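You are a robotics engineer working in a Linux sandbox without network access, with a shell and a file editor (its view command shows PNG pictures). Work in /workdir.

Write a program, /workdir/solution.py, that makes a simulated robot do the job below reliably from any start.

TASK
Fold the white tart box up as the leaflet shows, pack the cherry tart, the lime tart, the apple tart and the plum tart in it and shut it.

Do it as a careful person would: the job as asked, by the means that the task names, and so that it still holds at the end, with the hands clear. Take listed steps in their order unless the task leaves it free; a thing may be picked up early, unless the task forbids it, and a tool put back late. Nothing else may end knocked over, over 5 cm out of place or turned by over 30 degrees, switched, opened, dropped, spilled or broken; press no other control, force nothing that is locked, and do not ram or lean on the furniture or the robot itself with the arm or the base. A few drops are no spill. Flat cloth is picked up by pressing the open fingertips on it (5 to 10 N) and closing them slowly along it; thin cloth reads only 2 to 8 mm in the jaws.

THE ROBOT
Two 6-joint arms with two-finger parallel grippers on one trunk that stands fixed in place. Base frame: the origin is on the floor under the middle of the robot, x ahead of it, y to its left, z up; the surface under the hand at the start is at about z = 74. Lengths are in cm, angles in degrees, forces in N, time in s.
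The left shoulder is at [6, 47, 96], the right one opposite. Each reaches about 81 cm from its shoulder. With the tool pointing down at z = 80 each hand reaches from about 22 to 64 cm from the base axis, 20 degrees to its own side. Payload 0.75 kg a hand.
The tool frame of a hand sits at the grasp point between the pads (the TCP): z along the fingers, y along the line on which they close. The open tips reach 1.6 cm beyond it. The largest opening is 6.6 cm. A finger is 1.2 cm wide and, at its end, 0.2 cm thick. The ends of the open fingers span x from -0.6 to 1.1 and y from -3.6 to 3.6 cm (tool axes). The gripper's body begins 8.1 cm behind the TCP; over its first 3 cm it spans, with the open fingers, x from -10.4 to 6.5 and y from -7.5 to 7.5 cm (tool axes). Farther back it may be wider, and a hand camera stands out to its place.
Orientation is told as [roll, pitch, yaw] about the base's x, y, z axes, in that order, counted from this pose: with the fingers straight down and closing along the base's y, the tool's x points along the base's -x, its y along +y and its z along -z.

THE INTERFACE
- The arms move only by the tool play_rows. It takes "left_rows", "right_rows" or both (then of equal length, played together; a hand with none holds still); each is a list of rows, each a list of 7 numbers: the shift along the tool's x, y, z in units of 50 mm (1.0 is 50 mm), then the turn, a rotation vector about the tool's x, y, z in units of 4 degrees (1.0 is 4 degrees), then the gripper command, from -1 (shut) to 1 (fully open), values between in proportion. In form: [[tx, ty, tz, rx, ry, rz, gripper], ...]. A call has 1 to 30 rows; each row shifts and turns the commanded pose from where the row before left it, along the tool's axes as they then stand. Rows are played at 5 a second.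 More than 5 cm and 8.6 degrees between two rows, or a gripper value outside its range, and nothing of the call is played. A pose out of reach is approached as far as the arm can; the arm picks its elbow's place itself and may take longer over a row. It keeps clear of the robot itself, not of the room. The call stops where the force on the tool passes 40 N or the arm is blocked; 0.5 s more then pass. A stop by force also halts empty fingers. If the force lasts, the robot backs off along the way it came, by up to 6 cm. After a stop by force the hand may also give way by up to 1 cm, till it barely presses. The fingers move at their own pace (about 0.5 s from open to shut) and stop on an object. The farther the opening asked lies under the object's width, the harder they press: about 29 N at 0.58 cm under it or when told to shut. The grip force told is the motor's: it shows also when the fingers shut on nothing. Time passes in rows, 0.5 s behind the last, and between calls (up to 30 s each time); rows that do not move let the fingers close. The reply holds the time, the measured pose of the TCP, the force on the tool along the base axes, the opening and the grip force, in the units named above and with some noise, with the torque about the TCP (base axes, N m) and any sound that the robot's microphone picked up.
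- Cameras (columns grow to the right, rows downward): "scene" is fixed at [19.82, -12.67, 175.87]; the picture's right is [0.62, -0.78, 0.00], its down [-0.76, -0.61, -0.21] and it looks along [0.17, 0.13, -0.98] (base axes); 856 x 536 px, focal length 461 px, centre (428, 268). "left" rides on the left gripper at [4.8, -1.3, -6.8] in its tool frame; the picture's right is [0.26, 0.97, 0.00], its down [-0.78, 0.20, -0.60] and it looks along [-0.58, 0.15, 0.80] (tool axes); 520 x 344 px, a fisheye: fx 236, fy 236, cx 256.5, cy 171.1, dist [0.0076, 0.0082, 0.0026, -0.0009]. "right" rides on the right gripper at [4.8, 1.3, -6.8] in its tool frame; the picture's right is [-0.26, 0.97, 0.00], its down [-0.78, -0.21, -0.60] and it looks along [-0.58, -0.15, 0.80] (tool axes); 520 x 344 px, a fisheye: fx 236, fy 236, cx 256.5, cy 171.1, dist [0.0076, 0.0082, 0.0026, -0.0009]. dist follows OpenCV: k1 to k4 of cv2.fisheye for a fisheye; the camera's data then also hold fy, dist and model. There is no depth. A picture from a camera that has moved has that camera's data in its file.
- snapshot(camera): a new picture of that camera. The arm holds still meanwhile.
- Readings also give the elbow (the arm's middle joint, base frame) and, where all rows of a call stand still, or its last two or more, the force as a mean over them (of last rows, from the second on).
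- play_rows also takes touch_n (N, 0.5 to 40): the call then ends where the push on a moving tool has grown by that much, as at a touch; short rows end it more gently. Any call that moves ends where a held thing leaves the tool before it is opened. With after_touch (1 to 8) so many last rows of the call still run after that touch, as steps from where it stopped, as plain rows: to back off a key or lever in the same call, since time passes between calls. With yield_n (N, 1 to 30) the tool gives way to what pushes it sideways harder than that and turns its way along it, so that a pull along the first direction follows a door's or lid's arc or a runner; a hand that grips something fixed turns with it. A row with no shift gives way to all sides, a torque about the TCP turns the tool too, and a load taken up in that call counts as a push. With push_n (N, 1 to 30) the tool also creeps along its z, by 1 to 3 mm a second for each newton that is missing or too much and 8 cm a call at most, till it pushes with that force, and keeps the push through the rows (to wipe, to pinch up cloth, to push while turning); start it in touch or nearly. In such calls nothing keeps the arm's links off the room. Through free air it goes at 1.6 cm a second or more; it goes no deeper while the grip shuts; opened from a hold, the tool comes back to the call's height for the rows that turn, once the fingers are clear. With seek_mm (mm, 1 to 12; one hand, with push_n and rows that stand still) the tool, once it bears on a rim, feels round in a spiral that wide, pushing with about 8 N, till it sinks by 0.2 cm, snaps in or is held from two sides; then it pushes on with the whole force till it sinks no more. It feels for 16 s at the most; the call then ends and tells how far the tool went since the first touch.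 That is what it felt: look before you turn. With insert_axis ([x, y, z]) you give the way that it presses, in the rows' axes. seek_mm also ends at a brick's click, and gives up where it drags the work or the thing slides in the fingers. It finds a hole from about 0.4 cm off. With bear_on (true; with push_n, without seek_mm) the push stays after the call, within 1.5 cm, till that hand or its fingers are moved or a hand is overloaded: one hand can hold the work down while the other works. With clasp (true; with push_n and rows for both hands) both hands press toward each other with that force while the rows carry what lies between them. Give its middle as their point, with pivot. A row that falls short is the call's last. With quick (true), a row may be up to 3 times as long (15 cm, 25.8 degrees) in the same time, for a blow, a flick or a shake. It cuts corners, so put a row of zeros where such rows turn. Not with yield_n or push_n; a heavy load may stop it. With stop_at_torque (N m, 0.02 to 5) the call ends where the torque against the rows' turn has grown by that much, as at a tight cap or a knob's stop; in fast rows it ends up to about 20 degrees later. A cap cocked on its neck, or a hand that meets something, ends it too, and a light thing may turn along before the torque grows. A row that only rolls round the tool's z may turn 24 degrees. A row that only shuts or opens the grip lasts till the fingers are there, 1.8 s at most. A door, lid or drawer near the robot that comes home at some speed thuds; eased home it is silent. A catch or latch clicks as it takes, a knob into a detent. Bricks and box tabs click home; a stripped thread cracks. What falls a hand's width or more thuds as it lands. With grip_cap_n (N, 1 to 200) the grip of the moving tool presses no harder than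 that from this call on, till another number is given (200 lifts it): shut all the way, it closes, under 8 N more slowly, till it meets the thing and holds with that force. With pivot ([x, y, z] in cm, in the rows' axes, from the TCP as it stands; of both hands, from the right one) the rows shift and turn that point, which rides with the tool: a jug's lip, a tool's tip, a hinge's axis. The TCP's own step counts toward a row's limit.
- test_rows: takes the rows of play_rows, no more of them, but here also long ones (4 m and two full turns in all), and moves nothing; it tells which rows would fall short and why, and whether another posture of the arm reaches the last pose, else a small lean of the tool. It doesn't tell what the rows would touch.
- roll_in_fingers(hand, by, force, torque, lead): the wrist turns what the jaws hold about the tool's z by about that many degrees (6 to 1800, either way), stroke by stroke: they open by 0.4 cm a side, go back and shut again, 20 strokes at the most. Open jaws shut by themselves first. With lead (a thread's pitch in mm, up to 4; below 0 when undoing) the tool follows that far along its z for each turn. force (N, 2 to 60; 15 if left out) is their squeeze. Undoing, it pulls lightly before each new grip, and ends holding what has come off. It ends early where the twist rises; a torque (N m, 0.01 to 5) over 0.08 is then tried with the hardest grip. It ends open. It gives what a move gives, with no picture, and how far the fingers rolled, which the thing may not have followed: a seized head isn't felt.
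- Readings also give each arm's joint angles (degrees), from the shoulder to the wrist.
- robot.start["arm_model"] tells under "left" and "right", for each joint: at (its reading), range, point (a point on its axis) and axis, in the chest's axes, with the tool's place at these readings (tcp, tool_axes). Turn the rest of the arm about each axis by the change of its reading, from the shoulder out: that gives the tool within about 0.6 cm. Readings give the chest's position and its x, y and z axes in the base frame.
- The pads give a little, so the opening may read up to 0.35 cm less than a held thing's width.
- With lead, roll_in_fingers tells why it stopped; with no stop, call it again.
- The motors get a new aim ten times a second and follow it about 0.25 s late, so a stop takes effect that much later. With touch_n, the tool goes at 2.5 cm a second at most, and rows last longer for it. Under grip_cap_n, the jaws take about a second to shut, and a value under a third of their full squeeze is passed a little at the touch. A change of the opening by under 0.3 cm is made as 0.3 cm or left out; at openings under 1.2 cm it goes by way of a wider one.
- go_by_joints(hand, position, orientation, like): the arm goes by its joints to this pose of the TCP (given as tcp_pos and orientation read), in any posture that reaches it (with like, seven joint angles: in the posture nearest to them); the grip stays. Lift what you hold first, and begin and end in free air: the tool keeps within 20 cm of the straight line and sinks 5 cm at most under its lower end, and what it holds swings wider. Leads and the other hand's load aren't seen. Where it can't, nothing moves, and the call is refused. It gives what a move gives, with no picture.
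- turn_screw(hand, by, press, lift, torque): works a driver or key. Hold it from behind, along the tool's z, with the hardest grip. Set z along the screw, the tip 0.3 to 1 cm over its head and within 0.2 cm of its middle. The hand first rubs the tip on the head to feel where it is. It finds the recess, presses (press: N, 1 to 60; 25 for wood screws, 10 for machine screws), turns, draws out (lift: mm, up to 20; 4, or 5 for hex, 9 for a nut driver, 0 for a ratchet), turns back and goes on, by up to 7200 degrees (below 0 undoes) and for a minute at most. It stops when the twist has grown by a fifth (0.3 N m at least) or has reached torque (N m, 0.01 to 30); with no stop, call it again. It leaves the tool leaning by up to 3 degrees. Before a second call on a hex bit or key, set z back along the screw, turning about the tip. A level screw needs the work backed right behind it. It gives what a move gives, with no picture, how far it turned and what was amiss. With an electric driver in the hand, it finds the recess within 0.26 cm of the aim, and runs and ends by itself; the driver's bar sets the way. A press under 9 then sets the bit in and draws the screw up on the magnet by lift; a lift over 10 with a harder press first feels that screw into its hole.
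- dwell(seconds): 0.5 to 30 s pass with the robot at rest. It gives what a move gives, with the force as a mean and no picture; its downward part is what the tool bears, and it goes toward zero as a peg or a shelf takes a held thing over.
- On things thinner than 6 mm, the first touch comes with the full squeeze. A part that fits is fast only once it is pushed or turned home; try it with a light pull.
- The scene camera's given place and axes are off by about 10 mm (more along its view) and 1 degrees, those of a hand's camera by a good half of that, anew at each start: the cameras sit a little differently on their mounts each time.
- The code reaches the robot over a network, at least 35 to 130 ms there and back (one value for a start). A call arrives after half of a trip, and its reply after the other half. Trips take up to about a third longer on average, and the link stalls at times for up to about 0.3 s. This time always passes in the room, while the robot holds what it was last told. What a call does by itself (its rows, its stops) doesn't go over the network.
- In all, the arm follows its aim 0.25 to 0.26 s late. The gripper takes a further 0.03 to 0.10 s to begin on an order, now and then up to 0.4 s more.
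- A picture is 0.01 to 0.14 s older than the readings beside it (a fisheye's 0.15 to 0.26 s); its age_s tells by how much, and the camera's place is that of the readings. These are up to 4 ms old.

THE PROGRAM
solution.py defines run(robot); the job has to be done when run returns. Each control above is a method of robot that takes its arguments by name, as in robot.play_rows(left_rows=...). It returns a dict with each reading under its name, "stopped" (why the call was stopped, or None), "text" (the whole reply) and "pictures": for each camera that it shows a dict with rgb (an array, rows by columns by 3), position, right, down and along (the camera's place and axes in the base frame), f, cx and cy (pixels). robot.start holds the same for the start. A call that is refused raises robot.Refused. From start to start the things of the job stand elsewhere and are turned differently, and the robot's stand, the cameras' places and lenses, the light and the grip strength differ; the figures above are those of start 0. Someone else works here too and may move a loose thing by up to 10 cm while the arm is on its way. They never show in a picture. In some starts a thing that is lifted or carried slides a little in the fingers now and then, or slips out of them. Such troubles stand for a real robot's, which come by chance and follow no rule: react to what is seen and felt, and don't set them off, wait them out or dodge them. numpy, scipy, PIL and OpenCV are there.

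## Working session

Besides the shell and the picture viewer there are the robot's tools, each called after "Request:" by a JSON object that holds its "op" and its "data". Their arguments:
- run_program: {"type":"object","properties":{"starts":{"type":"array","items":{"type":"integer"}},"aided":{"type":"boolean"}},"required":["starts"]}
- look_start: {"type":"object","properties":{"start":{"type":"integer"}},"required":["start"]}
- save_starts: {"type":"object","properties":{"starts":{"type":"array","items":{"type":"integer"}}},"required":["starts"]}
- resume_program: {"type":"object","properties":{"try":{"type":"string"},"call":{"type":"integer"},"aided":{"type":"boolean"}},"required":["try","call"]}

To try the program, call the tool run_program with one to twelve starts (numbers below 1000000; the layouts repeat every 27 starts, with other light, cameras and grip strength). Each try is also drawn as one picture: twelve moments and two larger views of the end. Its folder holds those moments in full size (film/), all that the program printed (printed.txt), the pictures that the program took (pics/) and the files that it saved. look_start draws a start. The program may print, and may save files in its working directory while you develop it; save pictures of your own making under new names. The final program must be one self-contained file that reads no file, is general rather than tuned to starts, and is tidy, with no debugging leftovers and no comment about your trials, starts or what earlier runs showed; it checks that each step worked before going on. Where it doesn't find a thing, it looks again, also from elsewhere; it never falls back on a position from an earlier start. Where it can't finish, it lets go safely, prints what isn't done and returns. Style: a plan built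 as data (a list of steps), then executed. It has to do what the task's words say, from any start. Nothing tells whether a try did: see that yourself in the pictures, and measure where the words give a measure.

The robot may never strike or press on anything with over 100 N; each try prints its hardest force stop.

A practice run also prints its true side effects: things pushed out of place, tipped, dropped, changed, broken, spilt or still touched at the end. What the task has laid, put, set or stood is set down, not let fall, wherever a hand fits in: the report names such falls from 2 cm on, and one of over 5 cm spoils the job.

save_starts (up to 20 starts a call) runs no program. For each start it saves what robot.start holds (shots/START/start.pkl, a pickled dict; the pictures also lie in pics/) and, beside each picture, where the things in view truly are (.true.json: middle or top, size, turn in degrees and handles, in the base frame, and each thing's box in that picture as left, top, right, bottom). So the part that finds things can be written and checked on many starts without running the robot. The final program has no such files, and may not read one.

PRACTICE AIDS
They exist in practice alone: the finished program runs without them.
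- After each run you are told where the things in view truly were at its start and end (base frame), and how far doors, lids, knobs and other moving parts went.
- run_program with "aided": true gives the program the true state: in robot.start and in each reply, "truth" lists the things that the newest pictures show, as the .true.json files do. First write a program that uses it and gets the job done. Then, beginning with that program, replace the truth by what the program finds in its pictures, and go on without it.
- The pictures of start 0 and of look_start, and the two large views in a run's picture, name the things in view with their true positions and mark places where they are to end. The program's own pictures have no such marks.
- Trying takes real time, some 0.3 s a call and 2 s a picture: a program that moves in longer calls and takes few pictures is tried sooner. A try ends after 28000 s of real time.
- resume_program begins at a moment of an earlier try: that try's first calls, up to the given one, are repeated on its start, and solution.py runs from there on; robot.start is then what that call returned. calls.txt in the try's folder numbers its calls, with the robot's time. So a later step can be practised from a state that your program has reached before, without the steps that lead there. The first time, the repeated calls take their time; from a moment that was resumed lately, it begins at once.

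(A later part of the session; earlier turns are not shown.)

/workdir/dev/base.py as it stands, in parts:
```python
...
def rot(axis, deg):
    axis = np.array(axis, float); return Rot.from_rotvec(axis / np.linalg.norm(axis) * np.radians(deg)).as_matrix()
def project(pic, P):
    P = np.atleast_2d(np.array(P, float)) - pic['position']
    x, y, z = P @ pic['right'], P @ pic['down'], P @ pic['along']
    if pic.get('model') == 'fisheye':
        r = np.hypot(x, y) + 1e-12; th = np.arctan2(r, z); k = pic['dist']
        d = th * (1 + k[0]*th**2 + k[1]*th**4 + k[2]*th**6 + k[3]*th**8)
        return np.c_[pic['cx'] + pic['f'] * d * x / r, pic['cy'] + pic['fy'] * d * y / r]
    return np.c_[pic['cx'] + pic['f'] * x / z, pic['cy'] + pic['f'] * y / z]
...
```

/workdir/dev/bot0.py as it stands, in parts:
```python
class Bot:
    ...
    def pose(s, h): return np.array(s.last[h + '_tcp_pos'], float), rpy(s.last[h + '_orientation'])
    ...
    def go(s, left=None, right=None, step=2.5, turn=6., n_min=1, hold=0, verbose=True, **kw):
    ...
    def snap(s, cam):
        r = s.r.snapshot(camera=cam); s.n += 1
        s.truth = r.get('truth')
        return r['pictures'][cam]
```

View /tmp/a.png

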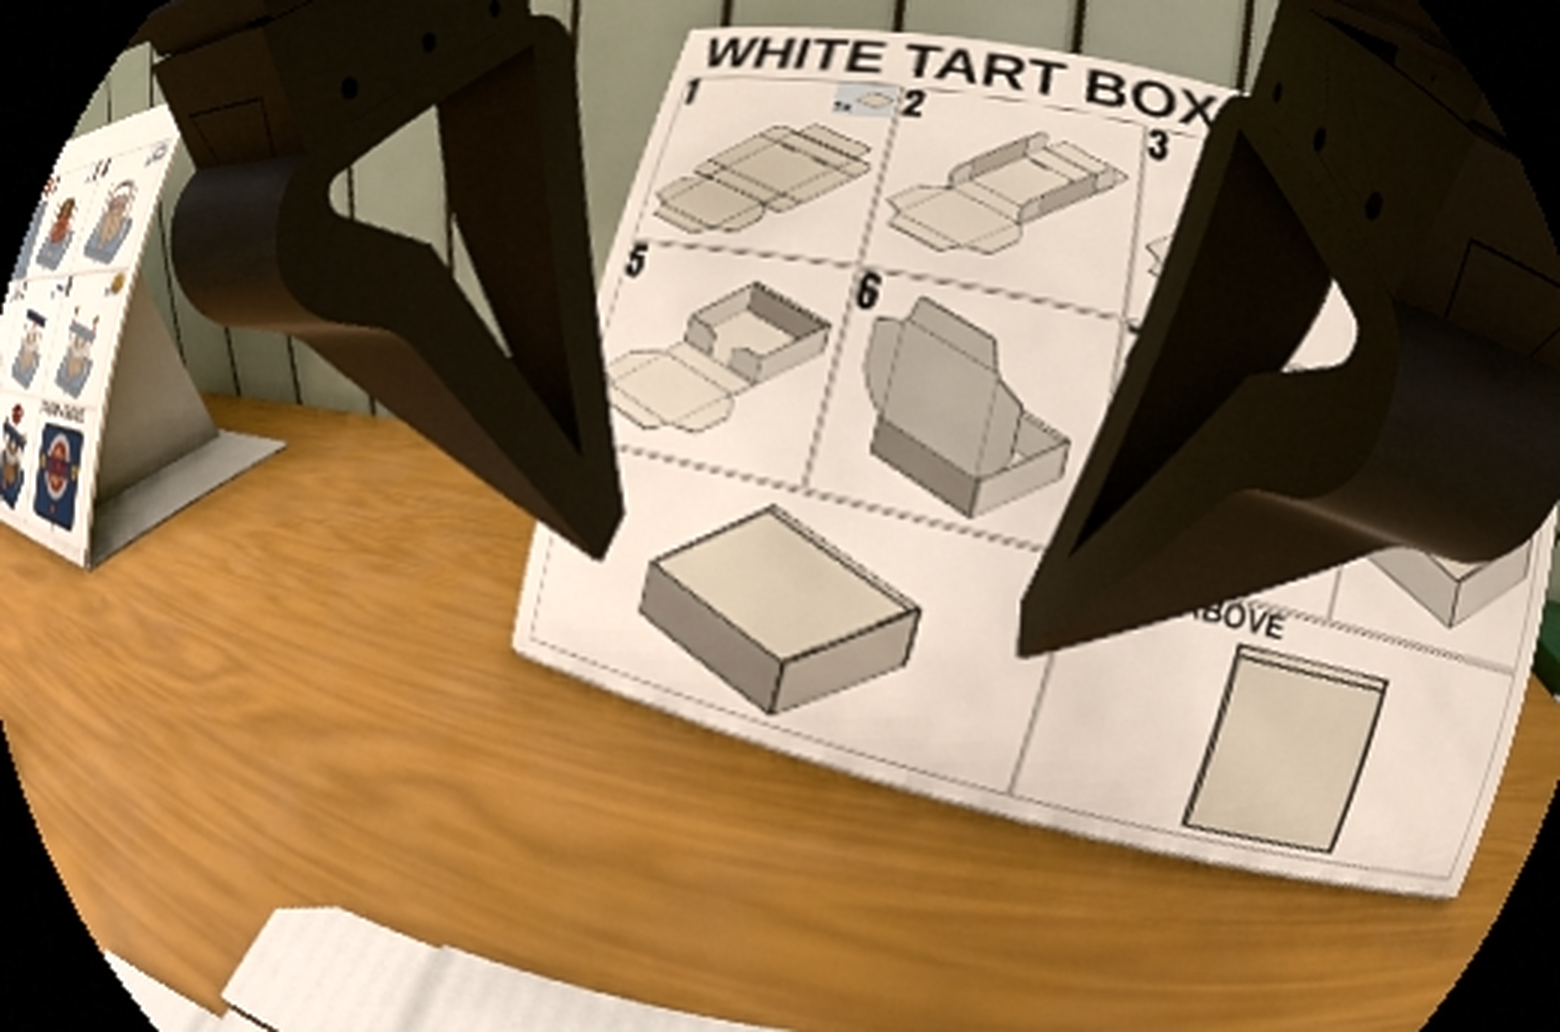

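View /tmp/b.png

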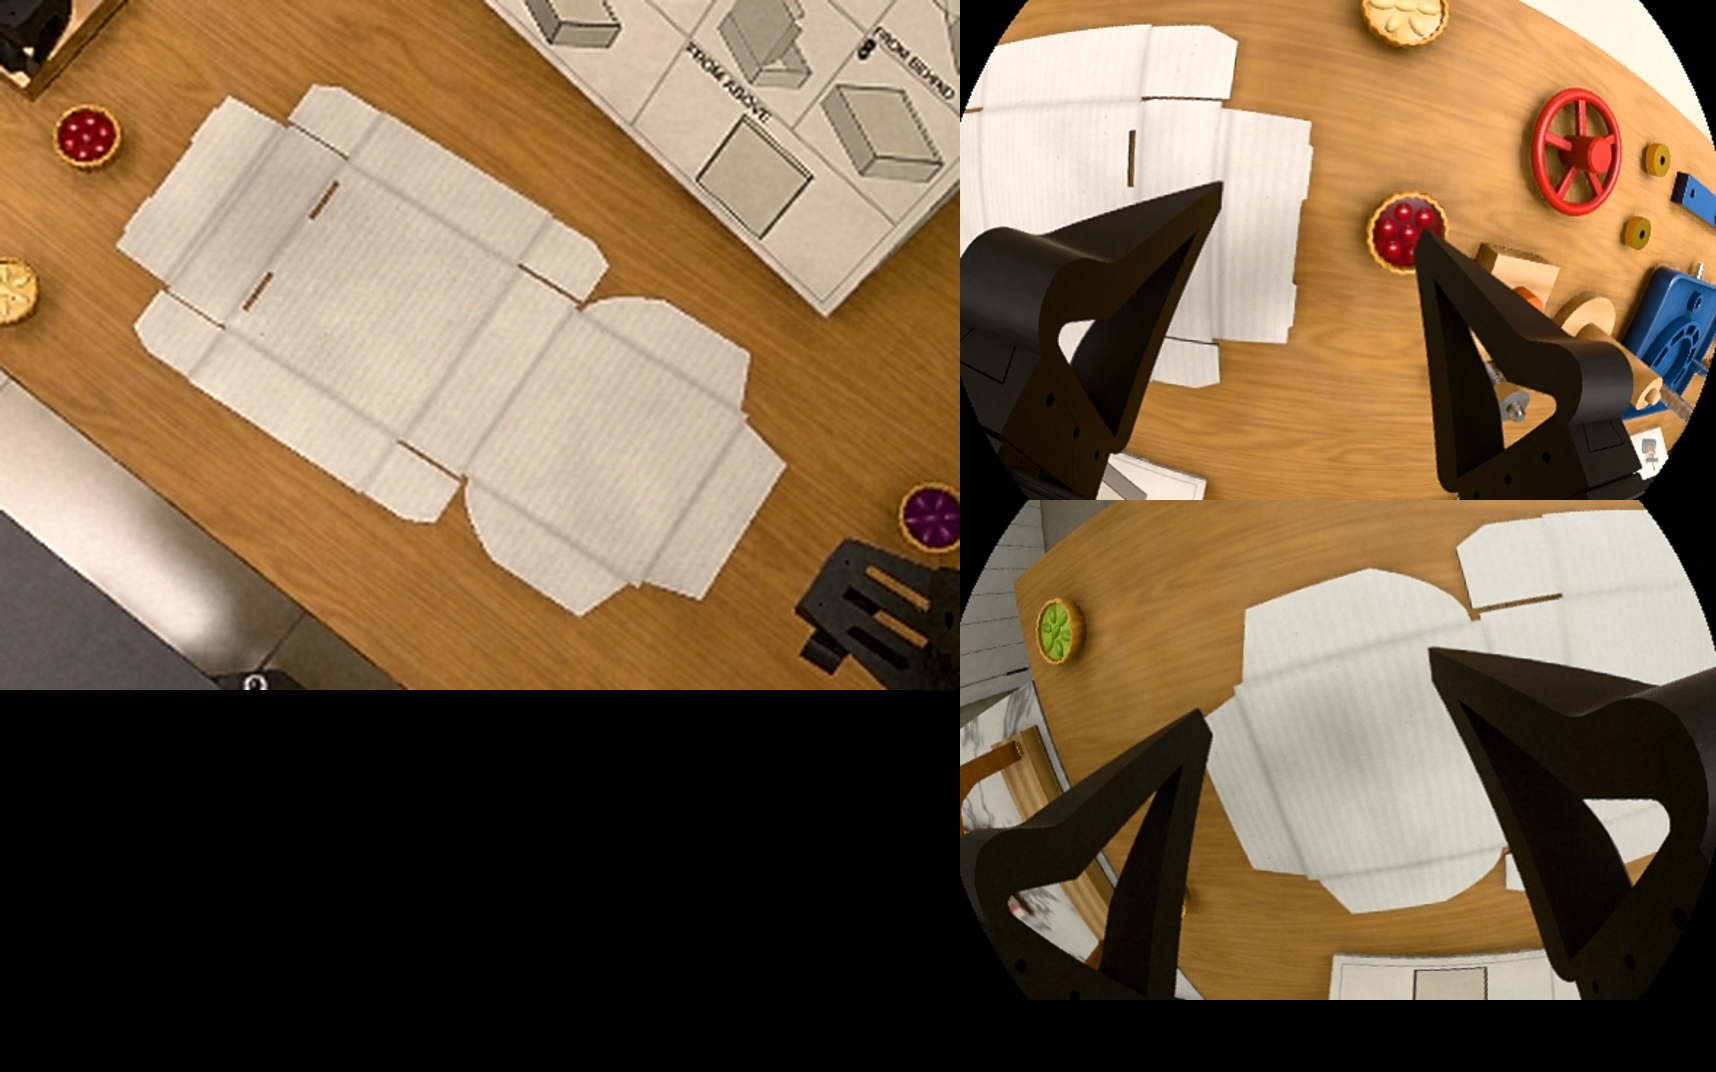

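```bash
cd /workdir/dev; cat > ortho.py <<'EOF'
from base import *
from PIL import Image
def truth(i):
    T={}
    for c in ['scene','left','right']:
        for t in json.load(open(f'../shots/{i}/pics/000_{c}.true.json'))['things']: T[t['name']]=t
    return T
S=25
def ortho(pic,c,yaw,z=74.3):
    u=np.arange(-17,17,1/S); v=np.arange(-37,23,1/S)
    V,U=np.meshgrid(v,u)
    a=np.radians(yaw+180)
    P=np.c_[c[0]+U.ravel()*np.cos(a)-V.ravel()*np.sin(a), c[1]+U.ravel()*np.sin(a)+V.ravel()*np.cos(a), np.full(U.size,z)]
    uv=project(pic,P).astype(np.float32).reshape(*U.shape,2)
    return cv2.remap(pic['rgb'],uv[...,0],uv[...,1],cv2.INTER_CUBIC)
if __name__=='__main__':
    ims=[]
    p=json.load(open('../runs/003_start0/pics/005_scene.json')); p['rgb']=np.array(Image.open('../runs/003_start0/pics/005_scene.png'))
    ref=ortho(p,[47.6,12.5],-176)
    def feat(im):
        im=im.astype(np.float32); return np.clip((im[...,2]+1)/(im[...,0]+10),0,1)*(im.mean(2)>70)
    fr=cv2.GaussianBlur(feat(ref),(0,0),3)
    for i in range(27):
        d=pickle.load(open(f'../shots/{i}/start.pkl','rb')); b=truth(i)['white tart box']
        im=ortho(d['pictures']['scene'],b['centre'],b['yaw'])
        ok=(cv2.erode((im.max(2)>85).astype(np.uint8),np.ones((25,25)))>0)
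        f=cv2.GaussianBlur(feat(im),(0,0),3)
        W=np.eye(2,3,dtype=np.float32)
        try:
            for sg in (25,8,0.1):
                cc,W=cv2.findTransformECC(cv2.GaussianBlur(fr,(0,0),sg),cv2.GaussianBlur(f,(0,0),sg),W,cv2.MOTION_AFFINE,(3,30,1e-5),ok.astype(np.uint8),1)
        except Exception as e: print(i,'fail'); continue
        print(i,round(cc,3),np.round(W.ravel(),3).tolist())
        if cc<0.9: continue
        w=cv2.warpAffine(im,W,im.shape[1::-1],flags=cv2.INTER_CUBIC+cv2.WARP_INVERSE_MAP).astype(np.float32)
        k=cv2.warpAffine(ok.astype(np.float32),W,im.shape[1::-1],flags=cv2.WARP_INVERSE_MAP)
        g=np.median(w[(fr>0.7)&(k>0.9)],0); ims.append((w/g*200,k*d['pictures']['scene']['f']**2/ (d['pictures']['scene']['position'][2]-74)**2))
    A=sum(w*k[...,None] for w,k in ims)/(sum(k for w,k in ims)[...,None]+1e-6)
    Image.fromarray(np.clip(A,0,255).astype(np.uint8)).save('avg.png')
EOF
python3 ortho.py
python3 -c "
from PIL import Image
a=Image.open('../shots/18/pics/000_scene.png'); 
b=Image.open('../shots/17/pics/000_scene.png').crop((110,0,470,200)).resize((1800,1000),Image.LANCZOS); b.save('/tmp/a.png')"
```

```text
0 0.998 [1.0, -0.0, 0.27000001072883606, 0.0, 1.0, 0.0729999989271164]
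1 0.953 [0.9779999852180481, -0.017000000923871994, 54.95000076293945, 0.012000000104308128, 0.9760000109672546, -10.970999717712402]
2 0.706 [1.1169999837875366, 0.07400000095367432, -196.32000732421875, 0.041999999433755875, 1.149999976158142, -175.4290008544922]
3 0.989 [0.9829999804496765, 0.007000000216066837, 30.007999420166016, -0.008999999612569809, 0.9769999980926514, -29.30699920654297]
4 0.83 [0.9150000214576721, -0.00800000037997961, 131.5, -0.028999999165534973, 0.9599999785423279, -14.178000450134277]
5 0.992 [0.9900000095367432, -0.006000000052154064, 35.82500076293945, 0.024000000208616257, 0.9819999933242798, -37.3390007019043]
6 0.949 [0.9490000009536743, -0.026000000536441803, 79.79199981689453, 0.032999999821186066, 0.9470000267028809, -43.13600158691406]
7 0.985 [0.9800000190734863, 0.004999999888241291, -31.219999313354492, -0.0010000000474974513, 0.9810000061988831, -14.121999740600586]
8 0.991 [0.9900000095367432, -0.010999999940395355, 39.97600173950195, 0.014999999664723873, 0.9860000014305115, -59.34600067138672]
9 0.919 [0.9810000061988831, -0.014999999664723873, 32.569000244140625, 0.024000000208616257, 0.9800000190734863, -5.625999927520752]
10 0.71 [0.9929999709129333, -0.041999999433755875, 29.89900016784668, 0.0689999982714653, 0.7519999742507935, 36.76599884033203]
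11 0.991 [1.0, -0.0, -50.29999923706055, -0.007000000216066837, 0.9900000095367432, -8.883999824523926]
12 0.9 [0.984000027179718, -0.007000000216066837, 62.44200134277344, 0.014999999664723873, 0.9800000190734863, -66.2959976196289]
13 0.918 [0.9940000176429749, -0.03999999910593033, 96.0250015258789, 0.029999999329447746, 0.9800000190734863, -82.51200103759766]
14 0.92 [0.9739999771118164, -0.028999999165534973, 30.34000015258789, 0.03400000184774399, 0.9649999737739563, -80.7750015258789]
15 0.922 [0.9480000138282776, -0.006000000052154064, 33.051998138427734, 0.03400000184774399, 0.8840000033378601, 19.788999557495117]
16 0.996 [0.9810000061988831, -0.012000000104308128, 16.472000122070312, 0.004000000189989805, 0.9700000286102295, -74.02899932861328]
17 0.909 [0.9869999885559082, -0.009999999776482582, 33.97800064086914, 0.0020000000949949026, 0.9739999771118164, -18.909000396728516]
18 0.977 [0.9980000257492065, 0.003000000026077032, 57.08599853515625, 0.0010000000474974513, 0.9980000257492065, 16.694000244140625]
19 0.994 [0.9710000157356262, -0.028999999165534973, 108.83200073242188, 0.03999999910593033, 0.9639999866485596, -90.17400360107422]
20 0.582 [1.1460000276565552, 0.6309999823570251, -673.27099609375, 0.029999999329447746, 0.9229999780654907, -26.929000854492188]
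21 0.962 [0.9599999785423279, -0.02500000037252903, 51.98500061035156, 0.014000000432133675, 0.953000009059906, -15.829000473022461]
22 0.901 [0.9950000047683716, -0.012000000104308128, 20.625999450683594, 0.013000000268220901, 0.9900000095367432, -2.4790000915527344]
23 0.968 [0.9879999756813049, -0.02199999988079071, -31.018999099731445, 0.01899999938905239, 0.9810000061988831, -69.71399688720703]
24 0.991 [0.9789999723434448, -0.02199999988079071, 34.63999938964844, 0.010999999940395355, 0.968999981880188, 30.565000534057617]
25 0.916 [0.9919999837875366, -0.029999999329447746, 27.163999557495117, 0.03200000151991844, 0.9909999966621399, -11.232999801635742]
26 0.888 [0.9649999737739563, -0.0729999989271164, 53.46500015258789, 0.023000000044703484, 0.9679999947547913, -53.44499969482422]
```

View /workdir/dev/avg.png

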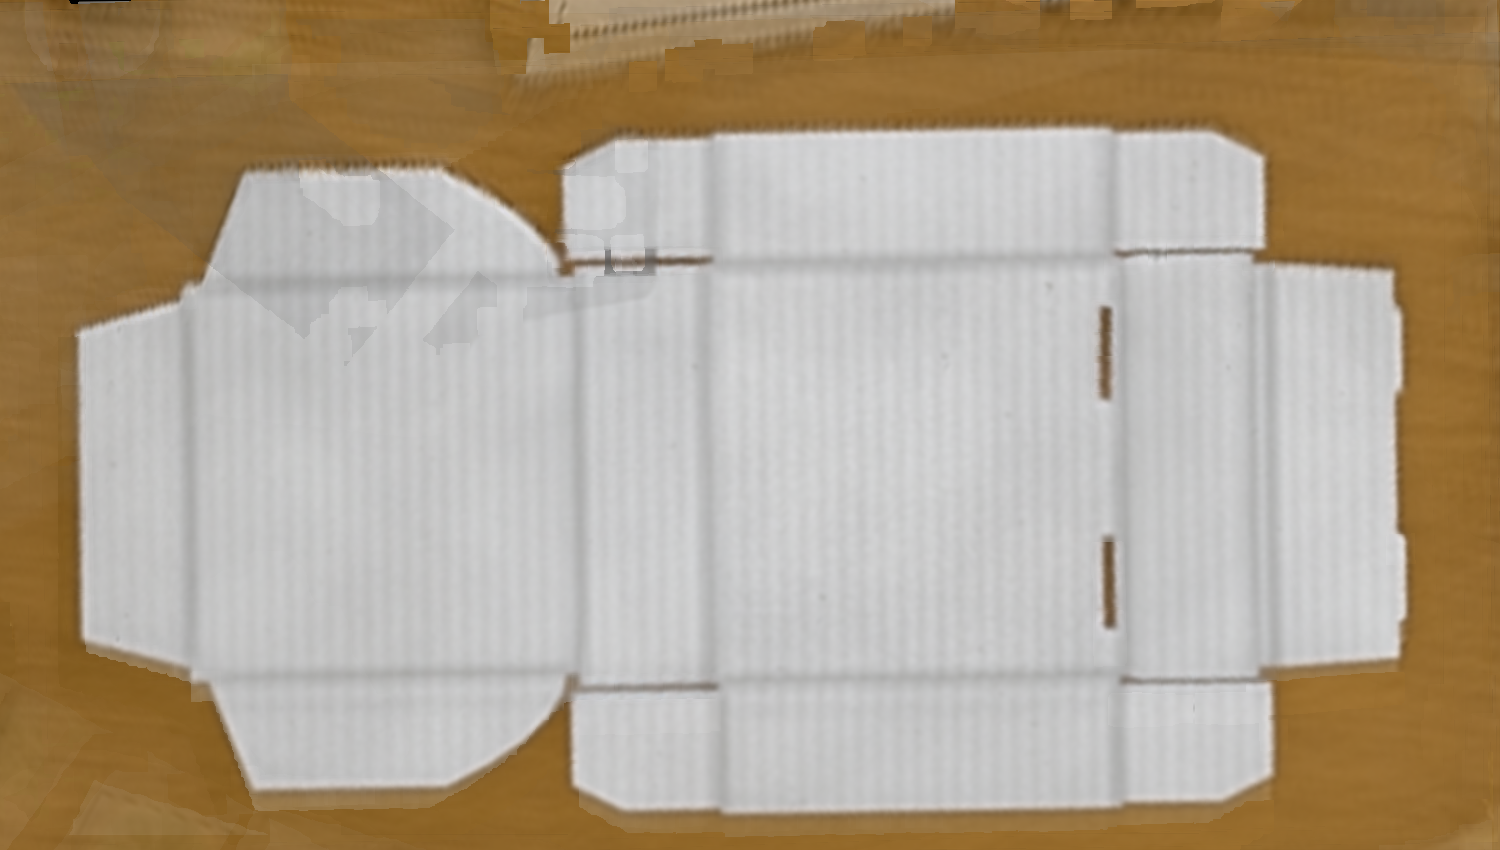

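View /tmp/a.png

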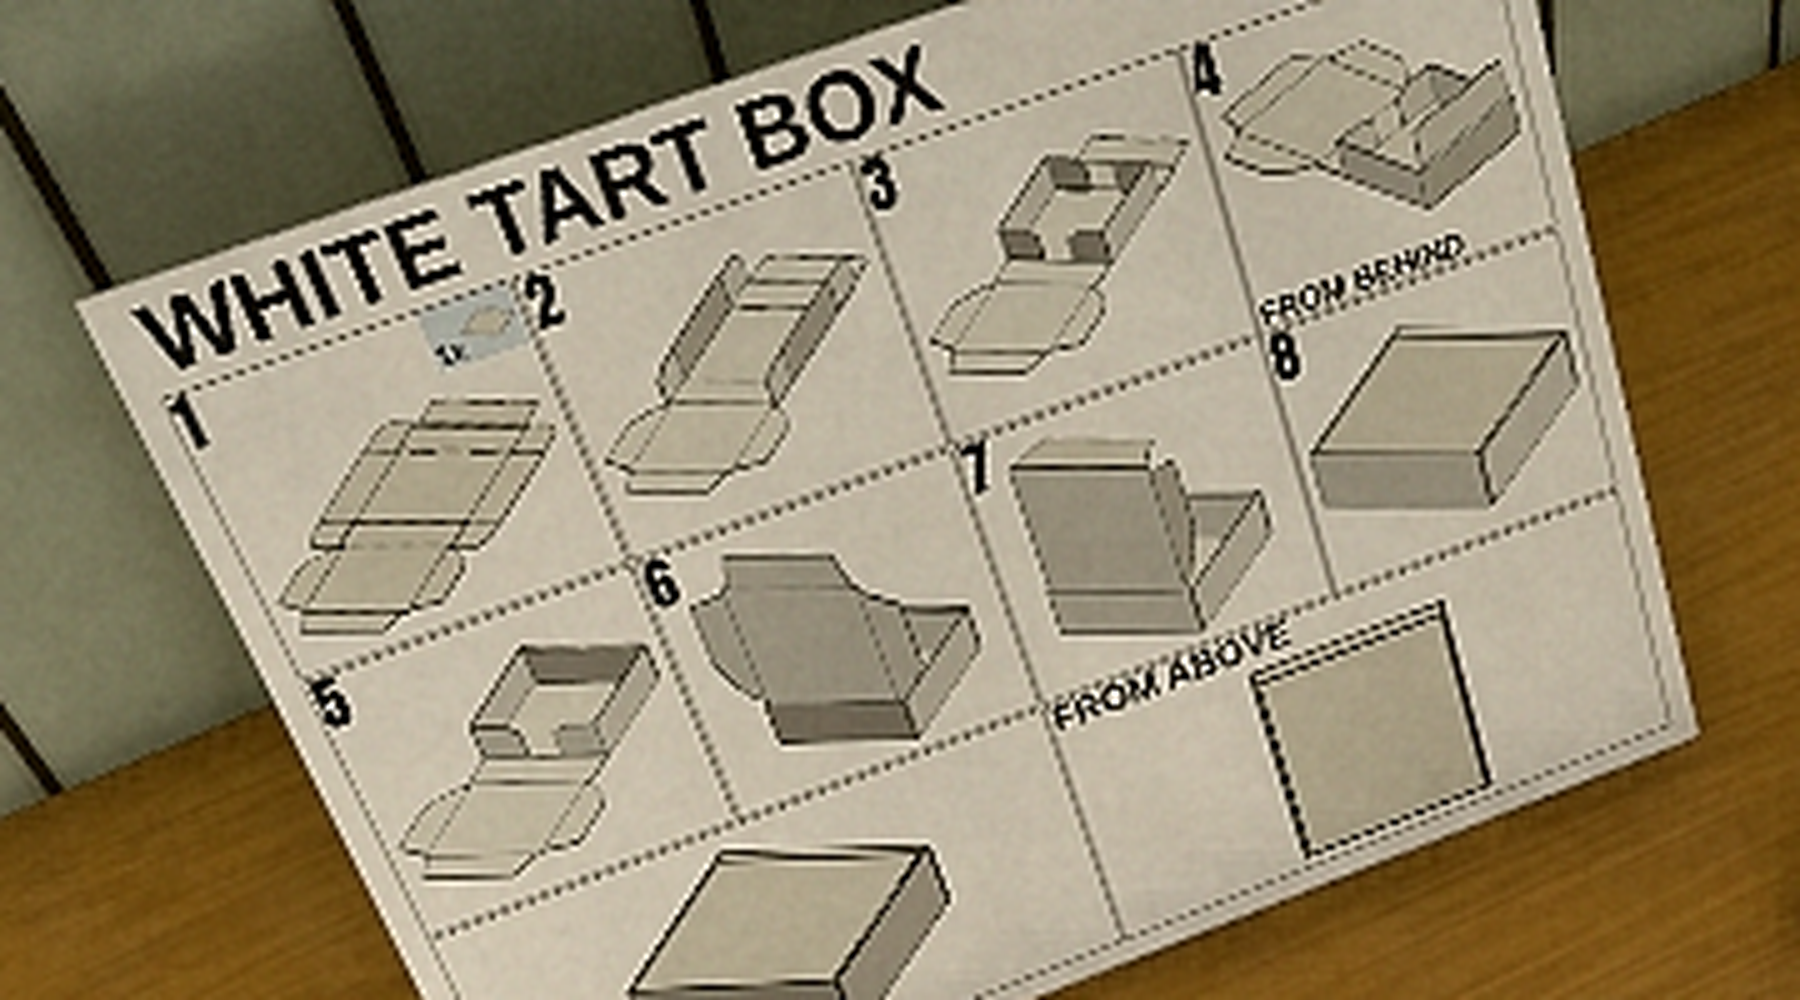

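```bash
cd /workdir/dev && cat >> bot0.py <<'EOF'
    def status(s, cams=('scene',)):
        T = {}
        for c in cams:
            s.snap(c)
            for t in s.truth or []: T[t['name']] = t
        b = T.get('white tart box')
        print('   TRUTH', b and (b['centre'], b['yaw'], b['tilt']), {n[15:]: t['now'] for n, t in T.items() if 'now' in t and n.startswith('white') and abs(t['now']) > 0.9}, 'seen', len([1 for t in T.values() if 'now' in t]))
        return T
def unit(v): v = np.array(v, float); return v / np.linalg.norm(v)
def tool(z, y):
    z = unit(z); y = np.array(y, float); y = unit(y - z * (y @ z))
    return np.c_[np.cross(y, z), y, z]
def lean(az, tilt):
    a, t = np.radians(az), np.radians(tilt)
    return np.array([np.cos(a) * np.sin(t), np.sin(a) * np.sin(t), -np.cos(t)])
def at(p, R, tip): return np.array(p, float) - R @ np.array(tip, float)
EOF
cat > e2.py <<'EOF'
def run(robot):
    b = Bot(robot)
    T = b.status()
    c = np.array([47.6, 12.5, 74.]); B = rot([0,0,1], 4)
    W = lambda u, v, z=0: c + B @ np.array([u, v, z])
    Rr = tool(lean(65, 40), [-np.sin(np.radians(65)), np.cos(np.radians(65)), 0])
    Rl = tool(lean(4, 40), B @ [1, 0, 0])
    tl = [0, -3.5, 1.6]; tr = [0.6, 0, 1.6]
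    b.go(left=[(at(W(-16, 3, 12), Rl, tl), Rl, 1)], right=[(at(W(1, -6, 12), Rr, tr), Rr, -1)])
    b.go(left=[(at(W(-15, 3, 2), Rl, tl), Rl, 1)], right=[(at(W(1, -6, 2), Rr, tr), Rr, -1)], hold=2)
    b.status(('scene', 'left', 'right'))
    for z in (1.2, .8, .4, 0, -.4, -.8):
        b.go(left=[(at(W(-15, 3, z), Rl, tl), Rl, 1)], right=[(at(W(1, -6, z), Rr, tr), Rr, -1)], hold=3)
        print('   tips', b.pose('left')[0] + b.pose('left')[1] @ tl, b.pose('right')[0] + b.pose('right')[1] @ tr)
    b.status(('scene', 'left', 'right'))
    for u, z in [(-14, -.4), (-13.4, -.4), (-12.8, -.4), (-12.2, -.4), (-12.2, .2), (-12, .8), (-11.6, 1.6)]:
        b.go(left=[(at(W(u, 3, z), Rl, tl), Rl, 1)], n_min=2, hold=2)
        print('   tips', B.T @ (b.pose('left')[0] + b.pose('left')[1] @ tl - c))
        b.status(('left',))
    b.status(('scene', 'right'))
EOF
cat base.py bot0.py e2.py > ../solution.py
cat > mont.py <<'EOF'
import sys, glob
from PIL import Image, ImageDraw
# usage: mont.py run cols width [crop=l,t,r,b] patterns...
run, cols, w = sys.argv[1], int(sys.argv[2]), int(sys.argv[3])
run = sorted(glob.glob(f'/workdir/runs/{run}*'))[-1]
crop = None; fs = []
for a in sys.argv[4:]:
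    if a.startswith('crop='): crop = tuple(map(int, a[5:].split(','))) if a[5:] else None
    else: fs += [(f, crop) for f in sorted(glob.glob(f'{run}/pics/{a}.png') or glob.glob(f'{run}/{a}.png'))]
ims = []
for f, c in fs:
    im = Image.open(f).convert('RGB')
    if c: im = im.crop(c)
    im = im.resize((w, int(im.height * w / im.width)), Image.LANCZOS)
    ImageDraw.Draw(im).text((3, 3), f.split('/')[-1], fill=(0, 255, 255)); ims.append(im)
h = max(i.height for i in ims); rows = -(-len(ims) // cols)
M = Image.new('RGB', (cols * w, rows * h))
for k, im in enumerate(ims): M.paste(im, ((k % cols) * w, (k // cols) * h))
M.save('/tmp/m.png'); print(M.size, len(ims))
EOF
```

```text
(no output)
```

Request:
{"op": "run_program", "data": {"starts": [0], "aided": true}}

```text
start 0: the program ran to its end; ended at 24 s after 31 calls; force stops 0; side effects: tart box is still touched; picture: runs/004_start0/film.png
truly, at the start (base frame, cm): white tart box middle [47.6, 12.5, 74.1], turned -176.0 degrees; cherry tart middle [43.9, 37.9, 74.9], turned -152.0 degrees; white tart box inside top [47.6, 12.4, 74.3], turned -176.0 degrees; lime tart middle [33.6, -30.4, 74.9], turned -63.0 degrees; apple tart middle [30.5, 34.5, 74.9], turned -79.0 degrees; plum tart middle [58.9, -30.3, 74.9], turned -46.0 degrees; white tart box right lid wing middle [39.5, -9.4, 74.1], turned to 0.0 degrees (shut 90.0, open 0.0); white tart box right front ear middle [36.1, 22.5, 74.1], turned to -0.0 degrees (shut 90.0, open 0.0); white tart box front wall middle [46.8, 23.2, 74.1], turned to -0.0 degrees (shut 90.0, open 0.0); white tart box wall top middle [46.6, 26.1, 74.1], turned to -0.0 degrees (shut 90.0, open 0.0); white tart box right back ear middle [37.7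, 1.1, 74.1], turned to 0.0 degrees (shut 90.0, open 0.0); white tart box inner wall middle [46.4, 29.0, 74.1], turned to -0.0 degrees (shut 90.0, open 0.0); white tart box right side middle [36.9, 11.7, 74.1], turned to -0.0 degrees (shut 90.0, open 0.0); white tart box lid middle [49.1, -8.3, 74.1], turned to 0.0 degrees (shut 90.0, open 0.0); white tart box back wall middle [48.4, 1.8, 74.1], turned to -0.0 degrees (shut 90.0, open 0.0); white tart box lid flap middle [49.9, -18.0, 74.1], turned to 0.0 degrees (shut 90.0, open 0.0)
truly, at the end (base frame, cm): white tart box middle [48.3, 13.3, 74.1], turned -176.0 degrees; cherry tart middle [43.9, 37.9, 74.9], turned -152.0 degrees; white tart box inside top [48.3, 13.1, 74.3], turned -176.0 degrees; lime tart middle [33.6, -30.4, 74.9], turned -63.0 degrees; apple tart middle [30.5, 34.5, 74.9], turned -79.0 degrees; plum tart middle [58.9, -30.3, 74.9], turned -46.0 degrees; white tart box right side middle [37.6, 12.6, 74.2], turned to 0.0 degrees (shut 90.0, open 0.0); white tart box back wall middle [49.0, 2.6, 74.1], turned to 0.0 degrees (shut 90.0, open 0.0); white tart box right front ear middle [36.9, 23.3, 74.2], turned to -0.0 degrees (shut 90.0, open 0.0); white tart box right back ear middle [38.3, 1.9, 74.2], turned to 0.0 degrees (shut 90.0, open 0.0); white tart box left back ear middle [59.6, 3.3, 74.2], turned to 0.0 degrees (shut 90.0, open 0.0); white tart box left side middle [59.0, 14.0, 74.2], turned to 0.1 degrees (shut 90.0, open 0.0); white tart box front wall middle [47.6, 24.0, 74.2], turned to 0.0 degrees (shut 90.0, open 0.0); white tart box lid middle [49.6, -7.6, 74.1], turned to -0.0 degrees (shut 90.0, open 0.0); white tart box wall top middle [47.4, 26.8, 74.2], turned to 0.0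 degrees (shut 90.0, open 0.0); white tart box right lid wing middle [40.0, -8.6, 74.2], turned to 0.0 degrees (shut 90.0, open 0.0)
truly, parts that move: white tart box right lid wing turns from 90 (shut) to 0 (open) degrees: 0 at the start, 0 to 0 on the way, 0 at the end; white tart box right front ear turns from 90 (shut) to 0 (open) degrees: -0 at the start, -0 to -0 on the way, -0 at the end; white tart box front wall turns from 90 (shut) to 0 (open) degrees: -0 at the start, -0 to -0 on the way, 0 at the end; white tart box wall top turns from 90 (shut) to 0 (open) degrees: -0 at the start, -0 to -0 on the way, 0 at the end; white tart box right back ear turns from 90 (shut) to 0 (open) degrees: 0 at the start, 0 to 0 on the way, 0 at the end; white tart box inner wall turns from 90 (shut) to 0 (open) degrees: -0 at the start, -0 to -0 on the way, -0 at the end; white tart box right side turns from 90 (shut) to 0 (open) degrees: -0 at the start, -0 to 0.1 on the way, 0 at the end; white tart box lid turns from 90 (shut) to 0 (open) degrees: 0 at the start, -0.1 to 0 on the way, -0 at the end
.82] [0.1, -40.8, 64.9] F [-6.8, -5.6, 8.7] w 0.0 gf 22.9 stop None
   tips [32.74 14.36 74.46] [49.08  7.06 75.22]
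[11] t=12.7 left cmd [34.08 14.56 77.08] [ 40.  -0. -86.] got [34.33 14.53 77.67] [40.6, 0.0, -86.0] F [-4.6, 4.7, 8.5] w 6.59 gf 0.0 stop None
[11] t=12.7 right cmd [48.78  6.07 75.21] [ -0. -40.  65.] got [48.94  6.63 76.8 ] [0.0, -41.1, 64.9] F [-6.6, -6.7, 9.3] w 0.0 gf 22.4 stop None
   tips [32.72 14.42 74.18] [49.19  7.17 75.2 ]
[12] t=14.0 left cmd [34.08 14.56 76.68] [ 40.  -0. -86.] got [34.32 14.5  77.65] [41.0, 0.0, -86.1] F [-9.5, 9.7, 18.5] w 6.51 gf 0.0 stop None
[12] t=14.0 right cmd [48.78  6.07 74.81] [ -0. -40.  65.] got [49.08  6.79 76.77] [-0.1, -41.5, 65.0] F [-7.4, -6.3, 11.9] w 0.0 gf 22.5 stop None
   tips [32.73 14.39 74.15] [49.34  7.34 75.17]
   TRUTH ([48.1, 13.2, 74.1], -176.0, 0) {} seen 10
[16] t=15.5 left cmd [35.07 14.63 77.08] [ 40.  -0. -86.] got [34.33 14.46 77.61] [40.9, 0.6, -87.0] F [-14.4, 10.9, 17.4] w 6.55 gf 0.0 stop None
   tips [-14.7    2.95   0.11]
   TRUTH ([48.1, 13.2, 74.1], -176.0, 0) {} seen 10
[18] t=16.9 left cmd [35.67 14.67 77.08] [ 40.  -0. -86.] got [34.64 14.18 77.64] [40.6, 0.4, -87.5] F [-15.9, 10.5, 17.8] w 6.59 gf 0.1 stop None
   tips [-14.43   2.65   0.15]
   TRUTH ([48.1, 13.2, 74.1], -176.0, 0) {} seen 10
[20] t=18.3 left cmd [36.27 14.72 77.08] [ 40.  -0. -86.] got [35.11 13.89 77.64] [40.5, 0.1, -87.8] F [-13.9, 7.6, 15.1] w 6.59 gf 0.1 stop None
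   tips [-13.98   2.31   0.15]
   TRUTH ([48.1, 13.2, 74.1], -176.0, 0) {} seen 10
[22] t=19.7 left cmd [36.87 14.76 77.08] [ 40.  -0. -86.] got [35.58 13.64 77.64] [40.5, -0.1, -88.1] F [-14.2, 6.0, 13.9] w 6.59 gf 0.0 stop None
   tips [-13.53   2.03   0.15]
   TRUTH ([48.2, 13.2, 74.1], -176.0, 0) {} seen 10
[24] t=21.1 left cmd [36.87 14.76 77.68] [ 40.  -0. -86.] got [36.97 14.82 77.64] [40.3, 0.1, -86.0] F [-2.5, 2.6, 0.2] w 6.59 gf 0.0 stop None
   tips [-12.08   3.06   0.16]
   TRUTH ([48.3, 13.3, 74.1], -176.0, 0) {} seen 10
[26] t=22.5 left cmd [37.07 14.77 78.28] [ 40.  -0. -86.] got [36.98 14.9  77.7 ] [39.9, 0.7, -86.2] F [0.0, 0.2, -3.2] w 6.59 gf 0.1 stop None
   tips [-12.09   3.18   0.23]
   TRUTH ([48.3, 13.3, 74.1], -176.0, 0) {} seen 10
[28] t=23.9 left cmd [37.47 14.8  79.08] [ 40.  -0. -86.] got [37.39 15.05 78.39] [39.9, 0.8, -86.1] F [-0.7, 0.5, -3.2] w 6.59 gf 0.1 stop None
   tips [-11.67   3.31   0.92]
   TRUTH ([48.3, 13.3, 74.1], -176.0, 0) {} seen 10
   TRUTH ([48.3, 13.3, 74.1], -176.0, 0) {} seen 10
```

```bash
cd /workdir/dev; head -32 ../runs/004_start0/printed.txt | cut -c1-220; ls ../runs/004_start0/pics | grep png | tr '\n' ' '; python3 mont.py 004 3 620 '0[1-4]*_left' '0[1-4]*_right' crop=220,60,560,290 '04*_scene'
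```

```text
   TRUTH ([47.6, 12.5, 74.1], -176.0, 0) {} seen 10
[2] t=3.8 left cmd [33.08 14.49 89.48] [ 40.  -0. -86.] got [33.46 14.51 89.96] [40.5, -0.6, -85.5] F [0.6, -1.3, 2.5] w 6.59 gf 0.2 stop None
[2] t=3.8 right cmd [48.78  6.07 87.61] [ -0. -40.  65.] got [48.5   6.28 87.6 ] [0.3, -39.6, 64.8] F [-7.0, -7.7, 0.6] w 0.0 gf 22.0 stop None
[3] t=5.8 left cmd [34.08 14.56 79.48] [ 40.  -0. -86.] got [34.26 14.34 79.91] [40.6, -0.1, -86.2] F [-1.6, 1.4, 3.1] w 6.59 gf 0.1 stop None
[3] t=5.8 right cmd [48.78  6.07 77.61] [ -0. -40.  65.] got [48.63  6.42 78.34] [0.2, -40.4, 65.0] F [0.0, 0.8, 2.1] w 0.0 gf 22.3 stop None
   TRUTH ([47.6, 12.5, 74.1], -176.0, 0) {} seen 10
[7] t=7.2 left cmd [34.08 14.56 78.68] [ 40.  -0. -86.] got [34.25 14.38 79.14] [40.6, -0.1, -86.2] F [-1.3, 1.2, 2.9] w 6.59 gf 0.0 stop None
[7] t=7.2 right cmd [48.78  6.07 76.81] [ -0. -40.  65.] got [48.51  6.23 77.11] [0.5, -39.8, 64.8] F [-3.8, -3.5, 3.9] w 0.0 gf 22.7 stop None
   tips [32.64 14.27 75.65] [48.74  6.75 75.5 ]
[8] t=8.6 left cmd [34.08 14.56 78.28] [ 40.  -0. -86.] got [34.34 14.45 78.72] [40.6, -0.1, -86.2] F [-1.3, 1.8, 2.4] w 6.59 gf 0.1 stop None
[8] t=8.6 right cmd [48.78  6.07 76.41] [ -0. -40.  65.] got [48.59  6.32 76.84] [0.4, -40.0, 64.8] F [-7.8, -6.4, 4.3] w 0.0 gf 22.5 stop None
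   tips [32.73 14.34 75.23] [48.82  6.84 75.23]
[9] t=10.0 left cmd [34.08 14.56 77.88] [ 40.  -0. -86.] got [34.33 14.46 78.28] [40.6, -0.1, -86.2] F [-2.1, 0.6, 2.8] w 6.59 gf 0.0 stop None
[9] t=10.0 right cmd [48.78  6.07 76.01] [ -0. -40.  65.] got [48.7   6.38 76.84] [0.3, -40.4, 64.9] F [-6.4, -6.4, 6.4] w 0.0 gf 22.4 stop None
   tips [32.72 14.35 74.79] [48.94  6.91 75.23]
[10] t=11.3 left cmd [34.08 14.56 77.48] [ 40.  -0. -86.] got [34.35 14.48 77.95] [40.6, -0.2, -86.2] F [-1.5, 1.8, 2.9] w 6.59 gf 0.1 stop None
[10] t=11.3 right cmd [48.78  6.07 75.61] [ -0. -40.  65.] got [48.83  6.52 76.82] [0.1, -40.8, 64.9] F [-6.8, -5.6, 8.7] w 0.0 gf 22.9 stop None
   tips [32.74 14.36 74.46] [49.08  7.06 75.22]
[11] t=12.7 left cmd [34.08 14.56 77.08] [ 40.  -0. -86.] got [34.33 14.53 77.67] [40.6, 0.0, -86.0] F [-4.6, 4.7, 8.5] w 6.59 gf 0.0 stop None
[11] t=12.7 right cmd [48.78  6.07 75.21] [ -0. -40.  65.] got [48.94  6.63 76.8 ] [0.0, -41.1, 64.9] F [-6.6, -6.7, 9.3] w 0.0 gf 22.4 stop None
   tips [32.72 14.42 74.18] [49.19  7.17 75.2 ]
[12] t=14.0 left cmd [34.08 14.56 76.68] [ 40.  -0. -86.] got [34.32 14.5  77.65] [41.0, 0.0, -86.1] F [-9.5, 9.7, 18.5] w 6.51 gf 0.0 stop None
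[12] t=14.0 right cmd [48.78  6.07 74.81] [ -0. -40.  65.] got [49.08  6.79 76.77] [-0.1, -41.5, 65.0] F [-7.4, -6.3, 11.9] w 0.0 gf 22.5 stop None
   tips [32.73 14.39 74.15] [49.34  7.34 75.17]
   TRUTH ([48.1, 13.2, 74.1], -176.0, 0) {} seen 10
[16] t=15.5 left cmd [35.07 14.63 77.08] [ 40.  -0. -86.] got [34.33 14.46 77.61] [40.9, 0.6, -87.0] F [-14.4, 10.9, 17.4] w 6.55 gf 0.0 stop None
   tips [-14.7    2.95   0.11]
   TRUTH ([48.1, 13.2, 74.1], -176.0, 0) {} seen 10
[18] t=16.9 left cmd [35.67 14.67 77.08] [ 40.  -0. -86.] got [34.64 14.18 77.64] [40.6, 0.4, -87.5] F [-15.9, 10.5, 17.8] w 6.59 gf 0.1 stop None
   tips [-14.43   2.65   0.15]
   TRUTH ([48.1, 13.2, 74.1], -176.0, 0) {} seen 10
[20] t=18.3 left cmd [36.27 14.72 77.08] [ 40.  -0. -86.] got [35.11 13.89 77.64] [40.5, 0.1, -87.8] F [-13.9, 7.6, 15.1] w 6.59 gf 0.1 stop None
000_left.png 000_right.png 000_scene.png 001_scene.png 005_scene.png 006_left.png 007_right.png 015_scene.png 016_left.png 017_right.png 019_left.png 021_left.png 023_left.png 026_left.png 028_left.png 030_left.png 032_left.png 033_scene.png 034_right.png (1860, 1640) 10
```

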